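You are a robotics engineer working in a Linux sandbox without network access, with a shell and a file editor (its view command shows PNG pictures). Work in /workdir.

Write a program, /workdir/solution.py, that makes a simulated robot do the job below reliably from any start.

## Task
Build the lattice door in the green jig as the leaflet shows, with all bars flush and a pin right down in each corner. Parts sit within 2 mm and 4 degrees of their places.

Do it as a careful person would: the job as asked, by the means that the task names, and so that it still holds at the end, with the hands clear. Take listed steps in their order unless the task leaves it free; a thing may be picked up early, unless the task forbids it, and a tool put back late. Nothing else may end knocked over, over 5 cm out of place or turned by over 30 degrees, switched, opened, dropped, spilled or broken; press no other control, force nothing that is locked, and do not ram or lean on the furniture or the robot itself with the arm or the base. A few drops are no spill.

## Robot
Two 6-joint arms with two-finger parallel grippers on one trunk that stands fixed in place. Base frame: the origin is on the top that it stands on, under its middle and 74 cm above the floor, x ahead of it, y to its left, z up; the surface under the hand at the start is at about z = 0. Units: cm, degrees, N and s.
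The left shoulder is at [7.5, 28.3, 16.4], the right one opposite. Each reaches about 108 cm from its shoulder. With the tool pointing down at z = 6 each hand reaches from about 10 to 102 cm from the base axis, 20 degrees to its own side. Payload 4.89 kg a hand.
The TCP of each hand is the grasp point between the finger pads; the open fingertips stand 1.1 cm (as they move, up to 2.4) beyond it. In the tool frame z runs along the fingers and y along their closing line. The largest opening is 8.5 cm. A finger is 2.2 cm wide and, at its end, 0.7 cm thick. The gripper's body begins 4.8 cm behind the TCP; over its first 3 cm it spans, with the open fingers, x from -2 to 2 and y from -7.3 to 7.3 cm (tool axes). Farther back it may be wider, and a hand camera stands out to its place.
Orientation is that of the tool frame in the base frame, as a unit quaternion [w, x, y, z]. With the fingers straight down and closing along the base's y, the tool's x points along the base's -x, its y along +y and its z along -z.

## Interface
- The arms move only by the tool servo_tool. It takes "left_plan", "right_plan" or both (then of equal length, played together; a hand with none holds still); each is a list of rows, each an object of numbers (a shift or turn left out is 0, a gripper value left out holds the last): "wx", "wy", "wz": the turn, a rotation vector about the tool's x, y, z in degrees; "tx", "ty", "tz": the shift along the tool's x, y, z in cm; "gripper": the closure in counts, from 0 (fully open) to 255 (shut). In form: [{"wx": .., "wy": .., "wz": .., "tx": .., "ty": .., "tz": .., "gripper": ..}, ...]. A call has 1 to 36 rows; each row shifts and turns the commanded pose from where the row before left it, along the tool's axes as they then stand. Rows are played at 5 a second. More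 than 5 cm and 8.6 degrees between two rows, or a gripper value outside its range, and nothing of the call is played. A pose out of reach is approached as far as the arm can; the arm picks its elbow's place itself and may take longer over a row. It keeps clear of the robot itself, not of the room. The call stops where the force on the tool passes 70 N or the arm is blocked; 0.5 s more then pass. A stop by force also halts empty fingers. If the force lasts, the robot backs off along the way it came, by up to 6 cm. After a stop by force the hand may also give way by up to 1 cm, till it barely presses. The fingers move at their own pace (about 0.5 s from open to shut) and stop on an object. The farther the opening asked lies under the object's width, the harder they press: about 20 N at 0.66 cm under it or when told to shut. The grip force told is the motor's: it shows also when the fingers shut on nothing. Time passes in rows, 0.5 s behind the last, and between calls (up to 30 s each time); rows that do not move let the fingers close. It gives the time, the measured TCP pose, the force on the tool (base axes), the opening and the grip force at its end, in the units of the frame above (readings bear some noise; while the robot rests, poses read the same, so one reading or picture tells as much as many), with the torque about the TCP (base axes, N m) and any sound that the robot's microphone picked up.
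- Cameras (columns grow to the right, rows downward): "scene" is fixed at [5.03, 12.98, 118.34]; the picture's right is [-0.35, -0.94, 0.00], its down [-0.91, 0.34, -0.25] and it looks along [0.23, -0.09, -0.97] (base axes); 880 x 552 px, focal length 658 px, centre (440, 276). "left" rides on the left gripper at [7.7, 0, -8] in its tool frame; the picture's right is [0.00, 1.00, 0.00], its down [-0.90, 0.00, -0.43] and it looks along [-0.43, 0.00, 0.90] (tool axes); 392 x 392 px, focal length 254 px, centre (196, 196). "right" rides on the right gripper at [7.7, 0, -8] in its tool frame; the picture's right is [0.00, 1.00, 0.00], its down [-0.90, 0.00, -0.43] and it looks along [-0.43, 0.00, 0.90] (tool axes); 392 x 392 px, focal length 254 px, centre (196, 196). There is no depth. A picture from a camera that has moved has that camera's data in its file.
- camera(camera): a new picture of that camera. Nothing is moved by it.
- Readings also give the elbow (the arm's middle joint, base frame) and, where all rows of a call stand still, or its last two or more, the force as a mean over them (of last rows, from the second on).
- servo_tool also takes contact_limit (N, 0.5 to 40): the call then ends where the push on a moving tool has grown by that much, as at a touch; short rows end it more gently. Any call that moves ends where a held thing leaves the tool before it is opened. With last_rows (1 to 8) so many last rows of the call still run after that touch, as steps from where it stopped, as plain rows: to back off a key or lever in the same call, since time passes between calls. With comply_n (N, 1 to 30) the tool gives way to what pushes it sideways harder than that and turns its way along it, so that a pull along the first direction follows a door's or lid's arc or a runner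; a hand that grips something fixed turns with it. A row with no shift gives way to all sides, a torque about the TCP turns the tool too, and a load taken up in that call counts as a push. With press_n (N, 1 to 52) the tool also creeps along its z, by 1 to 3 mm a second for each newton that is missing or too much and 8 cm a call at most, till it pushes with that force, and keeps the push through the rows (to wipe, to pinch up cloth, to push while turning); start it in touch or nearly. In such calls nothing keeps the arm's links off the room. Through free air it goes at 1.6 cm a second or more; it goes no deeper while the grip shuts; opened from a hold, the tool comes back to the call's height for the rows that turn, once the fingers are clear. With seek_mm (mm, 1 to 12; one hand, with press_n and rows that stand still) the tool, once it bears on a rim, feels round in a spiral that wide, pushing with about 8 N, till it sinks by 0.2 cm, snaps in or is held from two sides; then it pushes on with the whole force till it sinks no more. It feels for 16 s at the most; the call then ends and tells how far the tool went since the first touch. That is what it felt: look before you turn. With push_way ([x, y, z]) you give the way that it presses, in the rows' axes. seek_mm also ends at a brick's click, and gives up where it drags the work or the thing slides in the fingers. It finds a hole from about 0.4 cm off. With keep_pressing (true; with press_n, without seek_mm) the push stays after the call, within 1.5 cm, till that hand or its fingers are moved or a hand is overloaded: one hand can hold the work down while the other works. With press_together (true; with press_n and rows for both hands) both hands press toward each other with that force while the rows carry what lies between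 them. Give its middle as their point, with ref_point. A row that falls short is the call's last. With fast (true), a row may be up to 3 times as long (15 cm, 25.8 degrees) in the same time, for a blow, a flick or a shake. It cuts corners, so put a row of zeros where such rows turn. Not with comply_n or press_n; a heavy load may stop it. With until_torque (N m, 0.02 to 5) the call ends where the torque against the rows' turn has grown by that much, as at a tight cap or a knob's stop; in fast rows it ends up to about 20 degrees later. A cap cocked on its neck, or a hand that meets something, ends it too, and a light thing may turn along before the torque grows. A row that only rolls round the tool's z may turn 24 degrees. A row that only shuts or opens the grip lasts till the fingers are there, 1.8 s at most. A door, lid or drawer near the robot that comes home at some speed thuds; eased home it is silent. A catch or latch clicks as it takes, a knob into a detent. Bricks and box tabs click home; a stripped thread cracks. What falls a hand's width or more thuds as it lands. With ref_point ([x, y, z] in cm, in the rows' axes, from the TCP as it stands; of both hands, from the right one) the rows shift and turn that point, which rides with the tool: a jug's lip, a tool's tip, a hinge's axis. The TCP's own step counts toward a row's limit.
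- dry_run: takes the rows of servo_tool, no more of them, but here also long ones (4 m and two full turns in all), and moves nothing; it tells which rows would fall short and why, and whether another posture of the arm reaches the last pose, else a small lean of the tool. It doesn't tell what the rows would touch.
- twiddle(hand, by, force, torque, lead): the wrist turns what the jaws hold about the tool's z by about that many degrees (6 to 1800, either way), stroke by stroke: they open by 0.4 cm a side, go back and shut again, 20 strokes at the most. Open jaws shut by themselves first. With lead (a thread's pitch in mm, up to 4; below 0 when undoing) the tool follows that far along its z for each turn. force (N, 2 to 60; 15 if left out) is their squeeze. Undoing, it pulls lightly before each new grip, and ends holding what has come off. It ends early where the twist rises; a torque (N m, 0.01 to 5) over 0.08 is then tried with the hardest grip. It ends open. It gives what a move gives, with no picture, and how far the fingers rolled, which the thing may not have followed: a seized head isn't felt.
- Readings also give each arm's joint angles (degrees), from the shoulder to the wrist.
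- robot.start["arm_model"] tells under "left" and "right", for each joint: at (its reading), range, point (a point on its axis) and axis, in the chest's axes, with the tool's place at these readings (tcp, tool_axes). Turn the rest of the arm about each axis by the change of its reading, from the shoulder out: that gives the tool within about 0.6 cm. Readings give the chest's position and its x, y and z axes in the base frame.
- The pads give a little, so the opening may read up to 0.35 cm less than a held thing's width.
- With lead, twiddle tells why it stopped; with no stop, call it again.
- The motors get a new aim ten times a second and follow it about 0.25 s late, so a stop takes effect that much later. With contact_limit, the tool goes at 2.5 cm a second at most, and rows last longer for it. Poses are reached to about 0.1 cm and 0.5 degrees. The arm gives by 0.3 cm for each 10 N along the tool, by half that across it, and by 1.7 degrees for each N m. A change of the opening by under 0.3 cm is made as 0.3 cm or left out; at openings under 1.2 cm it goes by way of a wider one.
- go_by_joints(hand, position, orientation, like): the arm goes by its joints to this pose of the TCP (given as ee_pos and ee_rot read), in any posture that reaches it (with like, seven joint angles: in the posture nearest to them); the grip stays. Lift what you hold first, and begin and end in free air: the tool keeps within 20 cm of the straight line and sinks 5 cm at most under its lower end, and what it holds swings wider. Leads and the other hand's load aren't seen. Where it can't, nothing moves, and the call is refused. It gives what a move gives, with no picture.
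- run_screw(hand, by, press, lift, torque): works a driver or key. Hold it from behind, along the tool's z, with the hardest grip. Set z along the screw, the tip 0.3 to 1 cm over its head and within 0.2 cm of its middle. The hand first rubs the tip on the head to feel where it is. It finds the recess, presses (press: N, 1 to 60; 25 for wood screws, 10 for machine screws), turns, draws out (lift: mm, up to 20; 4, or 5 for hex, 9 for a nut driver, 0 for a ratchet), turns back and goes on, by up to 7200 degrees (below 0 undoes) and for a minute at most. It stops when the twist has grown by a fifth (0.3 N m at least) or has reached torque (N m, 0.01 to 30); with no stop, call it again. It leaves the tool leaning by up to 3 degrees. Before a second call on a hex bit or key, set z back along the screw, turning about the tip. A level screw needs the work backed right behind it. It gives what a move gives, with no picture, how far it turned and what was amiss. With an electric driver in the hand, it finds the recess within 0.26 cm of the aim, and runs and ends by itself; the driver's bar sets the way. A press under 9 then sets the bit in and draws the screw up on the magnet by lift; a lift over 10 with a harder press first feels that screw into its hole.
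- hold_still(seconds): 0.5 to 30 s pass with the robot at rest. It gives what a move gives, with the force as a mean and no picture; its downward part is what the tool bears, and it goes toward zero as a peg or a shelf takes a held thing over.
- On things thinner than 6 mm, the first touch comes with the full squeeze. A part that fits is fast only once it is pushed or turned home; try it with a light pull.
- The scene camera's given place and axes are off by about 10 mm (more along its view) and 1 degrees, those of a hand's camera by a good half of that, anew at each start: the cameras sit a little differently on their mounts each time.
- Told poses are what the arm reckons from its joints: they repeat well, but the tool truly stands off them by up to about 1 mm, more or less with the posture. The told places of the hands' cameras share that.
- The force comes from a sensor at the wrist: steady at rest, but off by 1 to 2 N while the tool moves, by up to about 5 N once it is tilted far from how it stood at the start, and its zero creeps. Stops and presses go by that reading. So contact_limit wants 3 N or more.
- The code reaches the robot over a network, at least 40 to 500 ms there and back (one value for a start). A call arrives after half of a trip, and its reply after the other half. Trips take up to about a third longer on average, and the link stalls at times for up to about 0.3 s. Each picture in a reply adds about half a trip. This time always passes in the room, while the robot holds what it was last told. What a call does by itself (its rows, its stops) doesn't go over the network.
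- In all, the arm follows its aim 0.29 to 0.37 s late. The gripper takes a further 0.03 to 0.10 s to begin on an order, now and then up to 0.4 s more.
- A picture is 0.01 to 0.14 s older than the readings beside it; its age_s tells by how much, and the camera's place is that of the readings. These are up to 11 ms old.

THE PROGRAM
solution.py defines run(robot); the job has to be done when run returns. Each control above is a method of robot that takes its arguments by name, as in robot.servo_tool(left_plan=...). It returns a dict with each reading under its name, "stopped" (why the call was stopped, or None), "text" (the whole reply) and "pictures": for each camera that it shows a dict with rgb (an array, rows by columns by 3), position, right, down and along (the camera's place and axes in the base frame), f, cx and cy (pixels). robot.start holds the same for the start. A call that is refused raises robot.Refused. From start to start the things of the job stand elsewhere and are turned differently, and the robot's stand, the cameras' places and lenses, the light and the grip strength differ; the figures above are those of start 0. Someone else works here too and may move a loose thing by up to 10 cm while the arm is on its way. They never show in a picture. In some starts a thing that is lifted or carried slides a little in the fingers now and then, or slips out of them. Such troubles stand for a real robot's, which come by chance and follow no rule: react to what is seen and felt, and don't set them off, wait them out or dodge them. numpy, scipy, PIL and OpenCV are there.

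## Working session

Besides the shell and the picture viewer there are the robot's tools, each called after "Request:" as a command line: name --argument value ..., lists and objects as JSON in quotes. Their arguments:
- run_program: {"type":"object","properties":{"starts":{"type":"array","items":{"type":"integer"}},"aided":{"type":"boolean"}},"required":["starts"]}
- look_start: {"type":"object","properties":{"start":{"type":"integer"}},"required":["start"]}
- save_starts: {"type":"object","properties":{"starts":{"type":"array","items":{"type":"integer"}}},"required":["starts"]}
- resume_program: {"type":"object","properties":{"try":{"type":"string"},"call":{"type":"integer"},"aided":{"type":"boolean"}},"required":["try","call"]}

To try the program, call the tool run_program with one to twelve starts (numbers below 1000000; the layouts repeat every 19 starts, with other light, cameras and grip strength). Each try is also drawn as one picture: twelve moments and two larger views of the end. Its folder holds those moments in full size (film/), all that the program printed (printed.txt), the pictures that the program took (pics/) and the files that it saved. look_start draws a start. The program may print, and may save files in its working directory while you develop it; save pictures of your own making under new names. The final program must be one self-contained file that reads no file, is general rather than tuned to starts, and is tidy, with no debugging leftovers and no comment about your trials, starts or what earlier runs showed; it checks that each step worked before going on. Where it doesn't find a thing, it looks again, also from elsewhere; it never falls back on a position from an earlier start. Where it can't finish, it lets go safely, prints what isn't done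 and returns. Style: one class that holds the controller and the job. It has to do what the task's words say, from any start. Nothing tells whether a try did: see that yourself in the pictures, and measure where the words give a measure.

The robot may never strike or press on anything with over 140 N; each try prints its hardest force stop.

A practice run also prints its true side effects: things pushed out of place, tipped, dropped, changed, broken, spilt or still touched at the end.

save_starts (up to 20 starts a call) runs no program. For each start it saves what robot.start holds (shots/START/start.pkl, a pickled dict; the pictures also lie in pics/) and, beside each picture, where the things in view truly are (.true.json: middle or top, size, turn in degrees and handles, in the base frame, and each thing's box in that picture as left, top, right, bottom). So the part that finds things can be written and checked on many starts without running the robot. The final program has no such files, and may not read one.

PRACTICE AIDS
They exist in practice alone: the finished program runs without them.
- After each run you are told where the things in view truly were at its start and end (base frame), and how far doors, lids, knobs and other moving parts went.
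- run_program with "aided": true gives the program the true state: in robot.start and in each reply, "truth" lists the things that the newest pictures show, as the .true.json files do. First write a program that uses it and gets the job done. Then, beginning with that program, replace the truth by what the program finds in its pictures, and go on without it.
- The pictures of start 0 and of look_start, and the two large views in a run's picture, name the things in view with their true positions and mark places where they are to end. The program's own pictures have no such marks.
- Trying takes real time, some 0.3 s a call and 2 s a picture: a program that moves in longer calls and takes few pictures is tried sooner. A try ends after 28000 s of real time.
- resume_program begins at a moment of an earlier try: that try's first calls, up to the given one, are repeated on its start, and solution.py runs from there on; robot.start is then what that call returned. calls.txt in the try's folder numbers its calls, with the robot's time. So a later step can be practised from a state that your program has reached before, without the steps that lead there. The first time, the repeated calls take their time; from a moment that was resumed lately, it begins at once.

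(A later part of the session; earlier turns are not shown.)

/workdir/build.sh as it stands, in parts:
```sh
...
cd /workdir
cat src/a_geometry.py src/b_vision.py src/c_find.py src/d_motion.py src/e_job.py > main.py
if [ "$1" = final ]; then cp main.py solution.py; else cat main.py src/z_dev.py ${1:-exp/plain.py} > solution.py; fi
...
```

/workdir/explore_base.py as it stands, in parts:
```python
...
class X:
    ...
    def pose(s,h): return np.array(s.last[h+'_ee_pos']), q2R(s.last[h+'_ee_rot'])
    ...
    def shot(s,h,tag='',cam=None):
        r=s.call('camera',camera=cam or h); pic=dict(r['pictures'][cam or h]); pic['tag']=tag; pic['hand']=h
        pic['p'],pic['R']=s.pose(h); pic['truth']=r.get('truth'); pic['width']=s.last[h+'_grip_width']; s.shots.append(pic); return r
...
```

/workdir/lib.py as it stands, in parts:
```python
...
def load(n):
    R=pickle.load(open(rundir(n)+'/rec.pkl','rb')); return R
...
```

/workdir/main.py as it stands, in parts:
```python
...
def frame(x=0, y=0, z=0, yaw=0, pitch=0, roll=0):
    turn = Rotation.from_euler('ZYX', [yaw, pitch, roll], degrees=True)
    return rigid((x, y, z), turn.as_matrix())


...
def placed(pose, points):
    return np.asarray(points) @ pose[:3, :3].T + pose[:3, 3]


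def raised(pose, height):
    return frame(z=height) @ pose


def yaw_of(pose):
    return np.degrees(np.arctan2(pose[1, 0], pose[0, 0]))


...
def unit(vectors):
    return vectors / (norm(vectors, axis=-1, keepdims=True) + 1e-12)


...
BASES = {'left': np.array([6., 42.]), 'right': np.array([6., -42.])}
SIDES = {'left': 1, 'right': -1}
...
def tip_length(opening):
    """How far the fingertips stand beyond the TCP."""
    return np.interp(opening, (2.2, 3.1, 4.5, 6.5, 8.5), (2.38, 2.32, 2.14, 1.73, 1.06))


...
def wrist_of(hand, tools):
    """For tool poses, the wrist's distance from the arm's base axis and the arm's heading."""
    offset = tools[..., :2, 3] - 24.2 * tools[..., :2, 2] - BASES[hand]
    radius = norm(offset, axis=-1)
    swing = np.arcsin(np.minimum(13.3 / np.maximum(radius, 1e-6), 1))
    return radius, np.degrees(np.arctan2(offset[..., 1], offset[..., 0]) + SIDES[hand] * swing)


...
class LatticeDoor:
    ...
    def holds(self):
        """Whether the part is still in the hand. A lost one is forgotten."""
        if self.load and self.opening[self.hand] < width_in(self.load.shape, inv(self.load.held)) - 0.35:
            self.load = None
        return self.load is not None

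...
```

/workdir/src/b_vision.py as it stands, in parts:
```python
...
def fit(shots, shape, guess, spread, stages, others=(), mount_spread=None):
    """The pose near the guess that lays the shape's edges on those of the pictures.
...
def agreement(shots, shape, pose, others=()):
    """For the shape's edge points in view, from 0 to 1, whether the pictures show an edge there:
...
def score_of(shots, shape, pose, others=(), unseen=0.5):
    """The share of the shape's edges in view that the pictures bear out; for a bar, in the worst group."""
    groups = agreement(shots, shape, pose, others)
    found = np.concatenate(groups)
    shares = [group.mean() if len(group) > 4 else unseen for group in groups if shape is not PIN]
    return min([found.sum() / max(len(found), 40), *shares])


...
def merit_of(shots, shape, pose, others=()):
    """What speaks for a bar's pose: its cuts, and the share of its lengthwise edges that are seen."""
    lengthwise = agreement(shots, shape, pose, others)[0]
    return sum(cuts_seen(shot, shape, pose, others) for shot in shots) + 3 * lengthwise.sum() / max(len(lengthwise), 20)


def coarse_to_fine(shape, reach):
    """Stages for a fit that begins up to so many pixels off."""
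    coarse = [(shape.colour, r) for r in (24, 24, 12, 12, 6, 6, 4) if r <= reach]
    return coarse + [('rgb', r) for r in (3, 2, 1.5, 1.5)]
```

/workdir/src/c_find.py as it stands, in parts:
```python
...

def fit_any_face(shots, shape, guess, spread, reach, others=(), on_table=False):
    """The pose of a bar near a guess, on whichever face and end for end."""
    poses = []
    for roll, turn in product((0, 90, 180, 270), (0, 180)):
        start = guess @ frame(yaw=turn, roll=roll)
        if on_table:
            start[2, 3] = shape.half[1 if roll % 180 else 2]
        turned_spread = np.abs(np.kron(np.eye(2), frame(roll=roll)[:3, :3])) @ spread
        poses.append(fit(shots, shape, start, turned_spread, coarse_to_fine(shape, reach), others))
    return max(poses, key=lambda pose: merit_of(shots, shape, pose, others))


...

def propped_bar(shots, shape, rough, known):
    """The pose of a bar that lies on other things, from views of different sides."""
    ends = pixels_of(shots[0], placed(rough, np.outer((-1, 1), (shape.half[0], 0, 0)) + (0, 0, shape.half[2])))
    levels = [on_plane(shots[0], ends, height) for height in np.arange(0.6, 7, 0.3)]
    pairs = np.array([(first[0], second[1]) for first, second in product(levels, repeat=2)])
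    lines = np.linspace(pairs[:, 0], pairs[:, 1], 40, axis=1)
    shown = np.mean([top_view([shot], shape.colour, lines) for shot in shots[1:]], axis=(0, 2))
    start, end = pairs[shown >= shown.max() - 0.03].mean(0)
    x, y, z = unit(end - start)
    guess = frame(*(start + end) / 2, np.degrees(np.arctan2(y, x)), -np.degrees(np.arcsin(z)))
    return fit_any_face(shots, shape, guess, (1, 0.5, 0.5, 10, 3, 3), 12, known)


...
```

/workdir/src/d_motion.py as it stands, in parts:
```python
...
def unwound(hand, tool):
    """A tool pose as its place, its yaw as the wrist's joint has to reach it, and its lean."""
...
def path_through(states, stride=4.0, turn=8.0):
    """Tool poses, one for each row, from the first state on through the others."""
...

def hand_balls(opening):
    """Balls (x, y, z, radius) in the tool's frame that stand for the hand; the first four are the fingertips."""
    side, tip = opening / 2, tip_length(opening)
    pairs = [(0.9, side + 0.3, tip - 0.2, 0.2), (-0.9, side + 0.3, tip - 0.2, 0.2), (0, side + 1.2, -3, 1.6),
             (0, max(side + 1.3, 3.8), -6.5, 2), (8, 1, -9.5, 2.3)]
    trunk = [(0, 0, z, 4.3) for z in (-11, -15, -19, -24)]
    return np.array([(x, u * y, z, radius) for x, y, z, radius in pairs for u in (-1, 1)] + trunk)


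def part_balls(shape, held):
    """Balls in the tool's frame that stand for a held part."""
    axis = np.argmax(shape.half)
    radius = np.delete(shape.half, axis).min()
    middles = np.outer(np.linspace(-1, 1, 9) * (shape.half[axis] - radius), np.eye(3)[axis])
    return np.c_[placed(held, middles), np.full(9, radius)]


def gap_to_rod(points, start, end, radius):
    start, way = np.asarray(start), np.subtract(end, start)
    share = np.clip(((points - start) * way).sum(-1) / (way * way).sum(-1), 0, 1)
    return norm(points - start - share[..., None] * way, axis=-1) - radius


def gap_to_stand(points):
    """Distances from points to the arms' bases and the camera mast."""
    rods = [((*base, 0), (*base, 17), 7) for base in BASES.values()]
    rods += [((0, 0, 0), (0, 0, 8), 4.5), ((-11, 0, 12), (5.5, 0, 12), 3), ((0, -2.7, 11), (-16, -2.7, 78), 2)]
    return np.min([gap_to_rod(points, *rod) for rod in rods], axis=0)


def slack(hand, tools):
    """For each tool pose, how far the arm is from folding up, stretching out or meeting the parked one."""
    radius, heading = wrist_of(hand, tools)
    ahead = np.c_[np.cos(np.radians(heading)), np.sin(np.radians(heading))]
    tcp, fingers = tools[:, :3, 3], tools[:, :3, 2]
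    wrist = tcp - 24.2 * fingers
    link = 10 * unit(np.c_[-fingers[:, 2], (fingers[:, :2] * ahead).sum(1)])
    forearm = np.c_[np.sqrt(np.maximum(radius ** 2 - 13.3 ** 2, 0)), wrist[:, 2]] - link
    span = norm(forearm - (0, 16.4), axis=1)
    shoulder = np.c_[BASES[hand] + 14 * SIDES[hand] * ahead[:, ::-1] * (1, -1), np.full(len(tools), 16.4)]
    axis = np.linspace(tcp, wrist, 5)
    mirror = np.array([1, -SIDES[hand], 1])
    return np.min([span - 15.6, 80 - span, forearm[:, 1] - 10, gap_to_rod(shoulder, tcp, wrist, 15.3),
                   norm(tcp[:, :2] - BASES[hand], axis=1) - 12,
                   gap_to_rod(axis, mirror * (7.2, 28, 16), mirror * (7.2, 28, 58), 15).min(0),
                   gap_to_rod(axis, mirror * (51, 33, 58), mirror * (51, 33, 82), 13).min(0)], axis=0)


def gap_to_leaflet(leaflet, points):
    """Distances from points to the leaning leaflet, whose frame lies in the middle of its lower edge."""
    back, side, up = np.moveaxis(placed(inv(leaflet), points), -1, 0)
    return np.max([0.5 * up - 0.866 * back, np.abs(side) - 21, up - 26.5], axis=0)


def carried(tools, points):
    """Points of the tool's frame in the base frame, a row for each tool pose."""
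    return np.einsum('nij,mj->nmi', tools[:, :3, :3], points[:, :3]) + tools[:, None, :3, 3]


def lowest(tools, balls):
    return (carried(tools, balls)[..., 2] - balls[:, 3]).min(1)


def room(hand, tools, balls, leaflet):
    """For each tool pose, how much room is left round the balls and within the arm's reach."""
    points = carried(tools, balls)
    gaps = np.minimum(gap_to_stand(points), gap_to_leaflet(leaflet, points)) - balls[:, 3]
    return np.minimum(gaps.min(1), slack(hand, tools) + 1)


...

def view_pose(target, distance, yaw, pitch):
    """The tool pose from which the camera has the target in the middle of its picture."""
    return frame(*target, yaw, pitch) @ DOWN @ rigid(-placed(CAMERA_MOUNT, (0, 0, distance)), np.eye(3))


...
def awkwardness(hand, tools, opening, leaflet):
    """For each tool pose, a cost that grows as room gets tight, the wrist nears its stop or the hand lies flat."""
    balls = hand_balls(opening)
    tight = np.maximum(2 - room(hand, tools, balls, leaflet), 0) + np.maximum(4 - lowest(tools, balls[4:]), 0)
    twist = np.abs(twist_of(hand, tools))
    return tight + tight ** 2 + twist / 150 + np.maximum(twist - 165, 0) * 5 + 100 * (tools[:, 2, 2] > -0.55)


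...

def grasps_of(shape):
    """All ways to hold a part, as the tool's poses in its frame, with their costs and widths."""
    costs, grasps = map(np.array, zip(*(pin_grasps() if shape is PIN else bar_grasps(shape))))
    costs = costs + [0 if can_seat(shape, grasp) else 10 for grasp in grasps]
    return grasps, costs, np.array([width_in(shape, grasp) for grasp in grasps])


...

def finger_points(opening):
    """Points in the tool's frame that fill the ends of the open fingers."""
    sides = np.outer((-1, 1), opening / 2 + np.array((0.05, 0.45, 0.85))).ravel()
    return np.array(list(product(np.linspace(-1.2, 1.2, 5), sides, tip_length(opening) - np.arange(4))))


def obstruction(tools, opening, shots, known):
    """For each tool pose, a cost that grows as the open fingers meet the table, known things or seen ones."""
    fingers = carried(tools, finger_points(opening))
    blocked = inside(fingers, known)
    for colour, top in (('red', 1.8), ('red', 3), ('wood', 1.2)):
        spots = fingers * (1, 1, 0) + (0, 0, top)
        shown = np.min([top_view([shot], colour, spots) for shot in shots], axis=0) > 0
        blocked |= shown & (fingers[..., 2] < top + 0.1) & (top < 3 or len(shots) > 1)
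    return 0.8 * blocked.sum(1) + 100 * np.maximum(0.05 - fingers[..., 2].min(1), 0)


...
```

View /workdir/view/m.png

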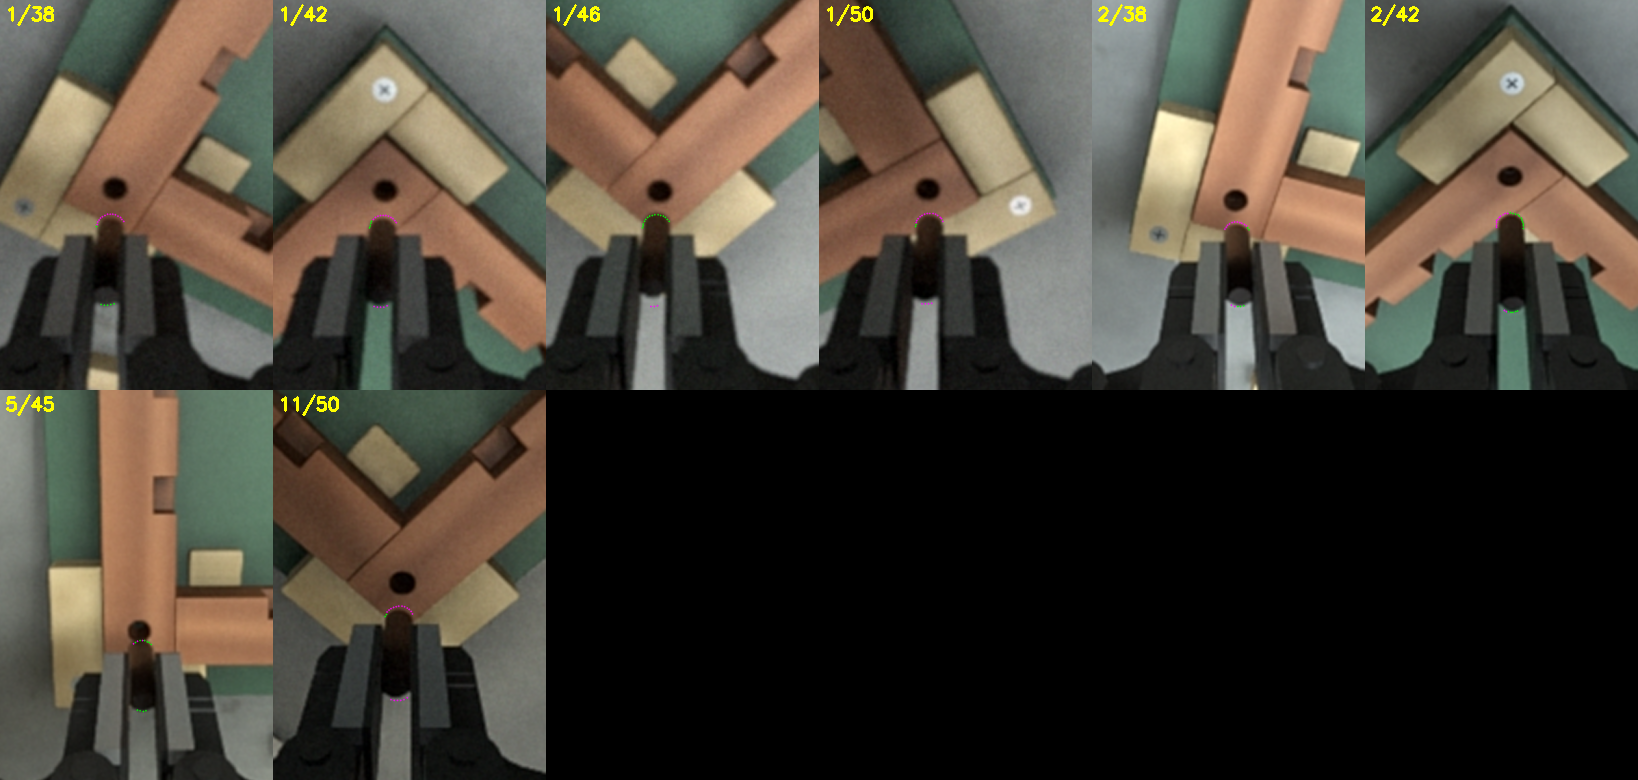

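```bash
cd /workdir && python - <<'EOF'
def sub(path, old, new, count=1):
    s=open(path).read()
    assert old in s, (path, old[:60])
    open(path,'w').write(s.replace(old,new,count))
def between(path, a, b, new):
    s=open(path).read(); i=s.index(a); j=s.index(b,i)
    open(path,'w').write(s[:i]+new+s[j:])

B='src/b_vision.py'; C='src/c_find.py'; D='src/d_motion.py'
sub(B,"if len(group) > 4 else unseen","if len(group) > 2 else unseen")

between(C,'def fit_any_face(','def propped_bar(','''def rolled(spread, roll):
    """A spread as it reads in the axes of a bar that is rolled by a multiple of 90 degrees."""
    return np.take(spread, (0, 2, 1, 3, 5, 4)) if roll % 180 else spread


def fit_any_face(shots, shape, guess, spread, reach, others=(), on_table=False):
    """The pose of a bar near a guess, on whichever face and end for end."""
    poses = []
    for roll, turn in product((0, 90, 180, 270), (0, 180)):
        start = guess @ frame(yaw=turn, roll=roll)
        if on_table:
            start[2, 3] = shape.half[1 if roll % 180 else 2]
        poses.append(fit(shots, shape, start, rolled(spread, roll), coarse_to_fine(shape, reach), others))
    return max(poses, key=lambda pose: merit_of(shots, shape, pose, others))


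def resting_bar(shots, shape, rough, known):
    """The pose of a bar that lies flat on the table near a rough pose."""
    guess = frame(*rough[:3, 3], yaw_of(rough))
    return fit_any_face(shots, shape, guess, (1, 1, 0.003, 0.03, 0.03, 2), 6, known, on_table=True)


def held_bar(shot, shape, guess):
    """The pose of a bar in the fingers, where it may have slid down or tipped about their closing line."""
    def share(pose):
        found = np.concatenate(agreement([shot], shape, pose))
        return found.sum() / max(len(found), 40)

    roll = 90 * (abs(guess[:3, 2] @ shot.tool[:3, 1]) > 0.7)
    pads = shot.tool @ frame(z=tip_length(0) - 0.5)
    starts = [raised(pads @ frame(pitch=pitch) @ inv(pads) @ guess, -drop)
              for drop, pitch in product((0, 0.7), range(-20, 21, 4))]
    slid = max((fit([shot], shape, start, rolled((0.1, 0.1, 0.4, 0.1, 3, 0.5), roll), coarse_to_fine(shape, 12))
                for start in starts), key=share)
    firm = fit([shot], shape, guess, rolled((0.03, 0.1, 0.01, 0.1, 0.05, 0.5), roll), coarse_to_fine(shape, 6))
    return slid if share(slid) > share(firm) + 0.12 else firm


''')

between(D,'def hand_balls(','def part_balls(','''def hand_balls(opening, camera=2.3):
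    """Balls (x, y, z, radius) in the tool's frame that stand for the hand; the first four are the fingertips."""
    side, tip = opening / 2, tip_length(opening)
    pairs = [(0.9, side + 0.3, tip - 0.2, 0.2), (-0.9, side + 0.3, tip - 0.2, 0.2), (0, side + 1.2, -3, 1.7),
             (0, max(side + 1.3, 3.8), -6.5, 2.3), (8, 1, -9.5, camera)]
    trunk = [(0, 0, z, radius) for z, radius in ((-11, 5.2), (-15, 4.3), (-19, 4.3), (-24, 4.3))]
    return np.array([(x, u * y, z, radius) for x, y, z, radius in pairs for u in (-1, 1)] + trunk)


''')
between(D,'def slack(','def gap_to_leaflet(','''def slack(hand, tools, opening):
    """For each tool pose, how far the arm is from folding up, stretching out or being held off the robot."""
    radius, heading = wrist_of(hand, tools)
    ahead = np.c_[np.cos(np.radians(heading)), np.sin(np.radians(heading))]
    tcp, fingers = tools[:, :3, 3], tools[:, :3, 2]
    wrist = tcp - 24.2 * fingers
    link = 10 * unit(np.c_[-fingers[:, 2], (fingers[:, :2] * ahead).sum(1)])
    forearm = np.c_[np.sqrt(np.maximum(radius ** 2 - 13.3 ** 2, 0)), wrist[:, 2]] - link
    span = norm(forearm - (0, 16.4), axis=1)

    balls = hand_balls(opening, camera=0.9)
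    points = carried(tools, balls)
    shoulder = np.c_[BASES[hand] + 13.3 * SIDES[hand] * ahead[:, ::-1] * (1, -1), np.full(len(tools), 16.4)]
    body = np.min([norm(points - shoulder[:, None], axis=2) - 8.8]
                  + [gap_to_rod(points, (*base, 0), (*base, 15.6), 9.4) for base in BASES.values()], axis=0)
    axis, mirror = np.linspace(tcp, wrist, 5), np.array([1, -SIDES[hand], 1])
    parked = [gap_to_rod(axis, mirror * (7.2, 28, 16), mirror * (7.2, 28, 58), 14).min(0),
              gap_to_rod(axis, mirror * (51, 33, 58), mirror * (51, 33, 82), 12).min(0)]
    return np.min([span - 15.15, 81 - span, forearm[:, 1] - 9, (body - balls[:, 3]).min(1), *parked], axis=0)


''')
between(D,'def room(','def view_pose(','''def room(hand, tools, opening, load, leaflet):
    """For each tool pose, how much room is left round the hand and its load, and within the arm's reach."""
    balls = balls_of(opening, load)
    points = carried(tools, balls)
    gaps = np.minimum(gap_to_stand(points), gap_to_leaflet(leaflet, points)) - balls[:, 3]
    return np.minimum(gaps.min(1), slack(hand, tools, opening))


def route(hand, start, goal, room_at, caution):
    """The tool poses of the way from start to goal that is best in time and, with some caution, in room."""
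    first, last = unwound(hand, start), unwound(hand, goal)
    ways = [[first, last]]
    for x, y, shares in product(range(16, 57, 8), range(-72, 73, 8), ((0, 0), (0, 1), (0.5, 0.5), (1, 1))):
        ways.append([first, *(np.r_[x, y, (first + share * (last - first))[2:]] for share in shares), last])

    def duration(way):
        changes = np.diff(way, axis=0)
        return np.hypot(norm(changes[:, :3], axis=1) / 4, norm(changes[:, 3:], axis=1) / 8).sum()

    ends = room_at(np.array([start, goal])).min()
    best_cost, best_way = np.inf, None
    for way in sorted(ways, key=duration):
        if duration(way) > best_cost:
            break
        rooms = room_at(path_through(way, 2, 5))
        cost = (duration(way) + 100 * max(min(1.5, ends - 0.2) - rooms.min(), 0)
                + caution * (np.maximum(3 - rooms, 0) ** 2).sum())
        if cost < best_cost:
            best_cost, best_way = cost, way
    return path_through(best_way)


''')
between(D,'def part_balls(','def gap_to_rod(','''def balls_of(opening, load):
    """Balls in the tool's frame that stand for the hand and what it holds."""
    if load is None:
        return hand_balls(opening)
    axis = np.argmax(load.shape.half)
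    radius = np.delete(load.shape.half, axis).min()
    middles = np.outer(np.linspace(-1, 1, 9) * (load.shape.half[axis] - radius), np.eye(3)[axis])
    return np.r_[hand_balls(opening), np.c_[placed(load.held, middles), np.full(9, radius)]]


''')
sub(D,'''    balls = hand_balls(opening)
    tight = np.maximum(2 - room(hand, tools, balls, leaflet), 0) + np.maximum(4 - lowest(tools, balls[4:]), 0)
''','''    tight = np.maximum(2 - room(hand, tools, opening, None, leaflet), 0)
    tight += np.maximum(3.7 - lowest(tools, hand_balls(opening)[4:]), 0)
''')
between(D,'def finger_points(','def obstruction(','''def finger_points(opening):
    """Points in the tool's frame that fill the ends of the open fingers."""
    return np.array([(x, side * (opening / 2 + share * thickness), tip_length(opening) - height)
                     for height, thickness in ((0, 0.85), (1, 0.85), (1.7, 1.4), (2.4, 1.75), (3, 2.1))
                     for x, side, share in product(np.linspace(-1.2, 1.2, 5), (-1, 1), (0.05, 0.5, 1))])


''')
sub(D,"for colour, top in (('red', 1.8), ('red', 3), ('wood', 1.2)):","for colour, top in (('red', 1.8), ('wood', 1.2), ('red', 3), ('wood', 2)):")
sub(D,"(top < 3 or len(shots) > 1)","(top < 2 or len(shots) > 1)")
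sub(D,'''def grasps_of(shape):''','''def by_its_top(grasp):
    """Whether a bar is held from the face that has to be up."""
    return grasp[2, 2] < -abs(grasp[1, 2])


def grasps_of(shape):''')
EOF
grep -n "can_seat" -A9 src/d_motion.py | sed -n 1,14p
```

```text
195:def can_seat(shape, grasp):
196-    """Whether a part held like this can go into its place. A short bar's fingers go between the long bars."""
197-    if shape is PIN:
198-        return abs(grasp[2, 2]) > 0.5
199-    along = abs(placed(grasp, (0, 0, tip_length(0)))[0])
200-    if shape is SHORT_BAR:
201-        return grasp[2, 2] < -0.96 and min(abs(along - 1.9), abs(along - 5.9)) < 0.6
202-    return grasp[2, 2] < -0.7 and along < min(shape.half[0] - 5.3, 8.5)
203-
204-
--
213:    costs = costs + [0 if can_seat(shape, grasp) else 10 for grasp in grasps]
214-    return grasps, costs, np.array([width_in(shape, grasp) for grasp in grasps])
215-
```

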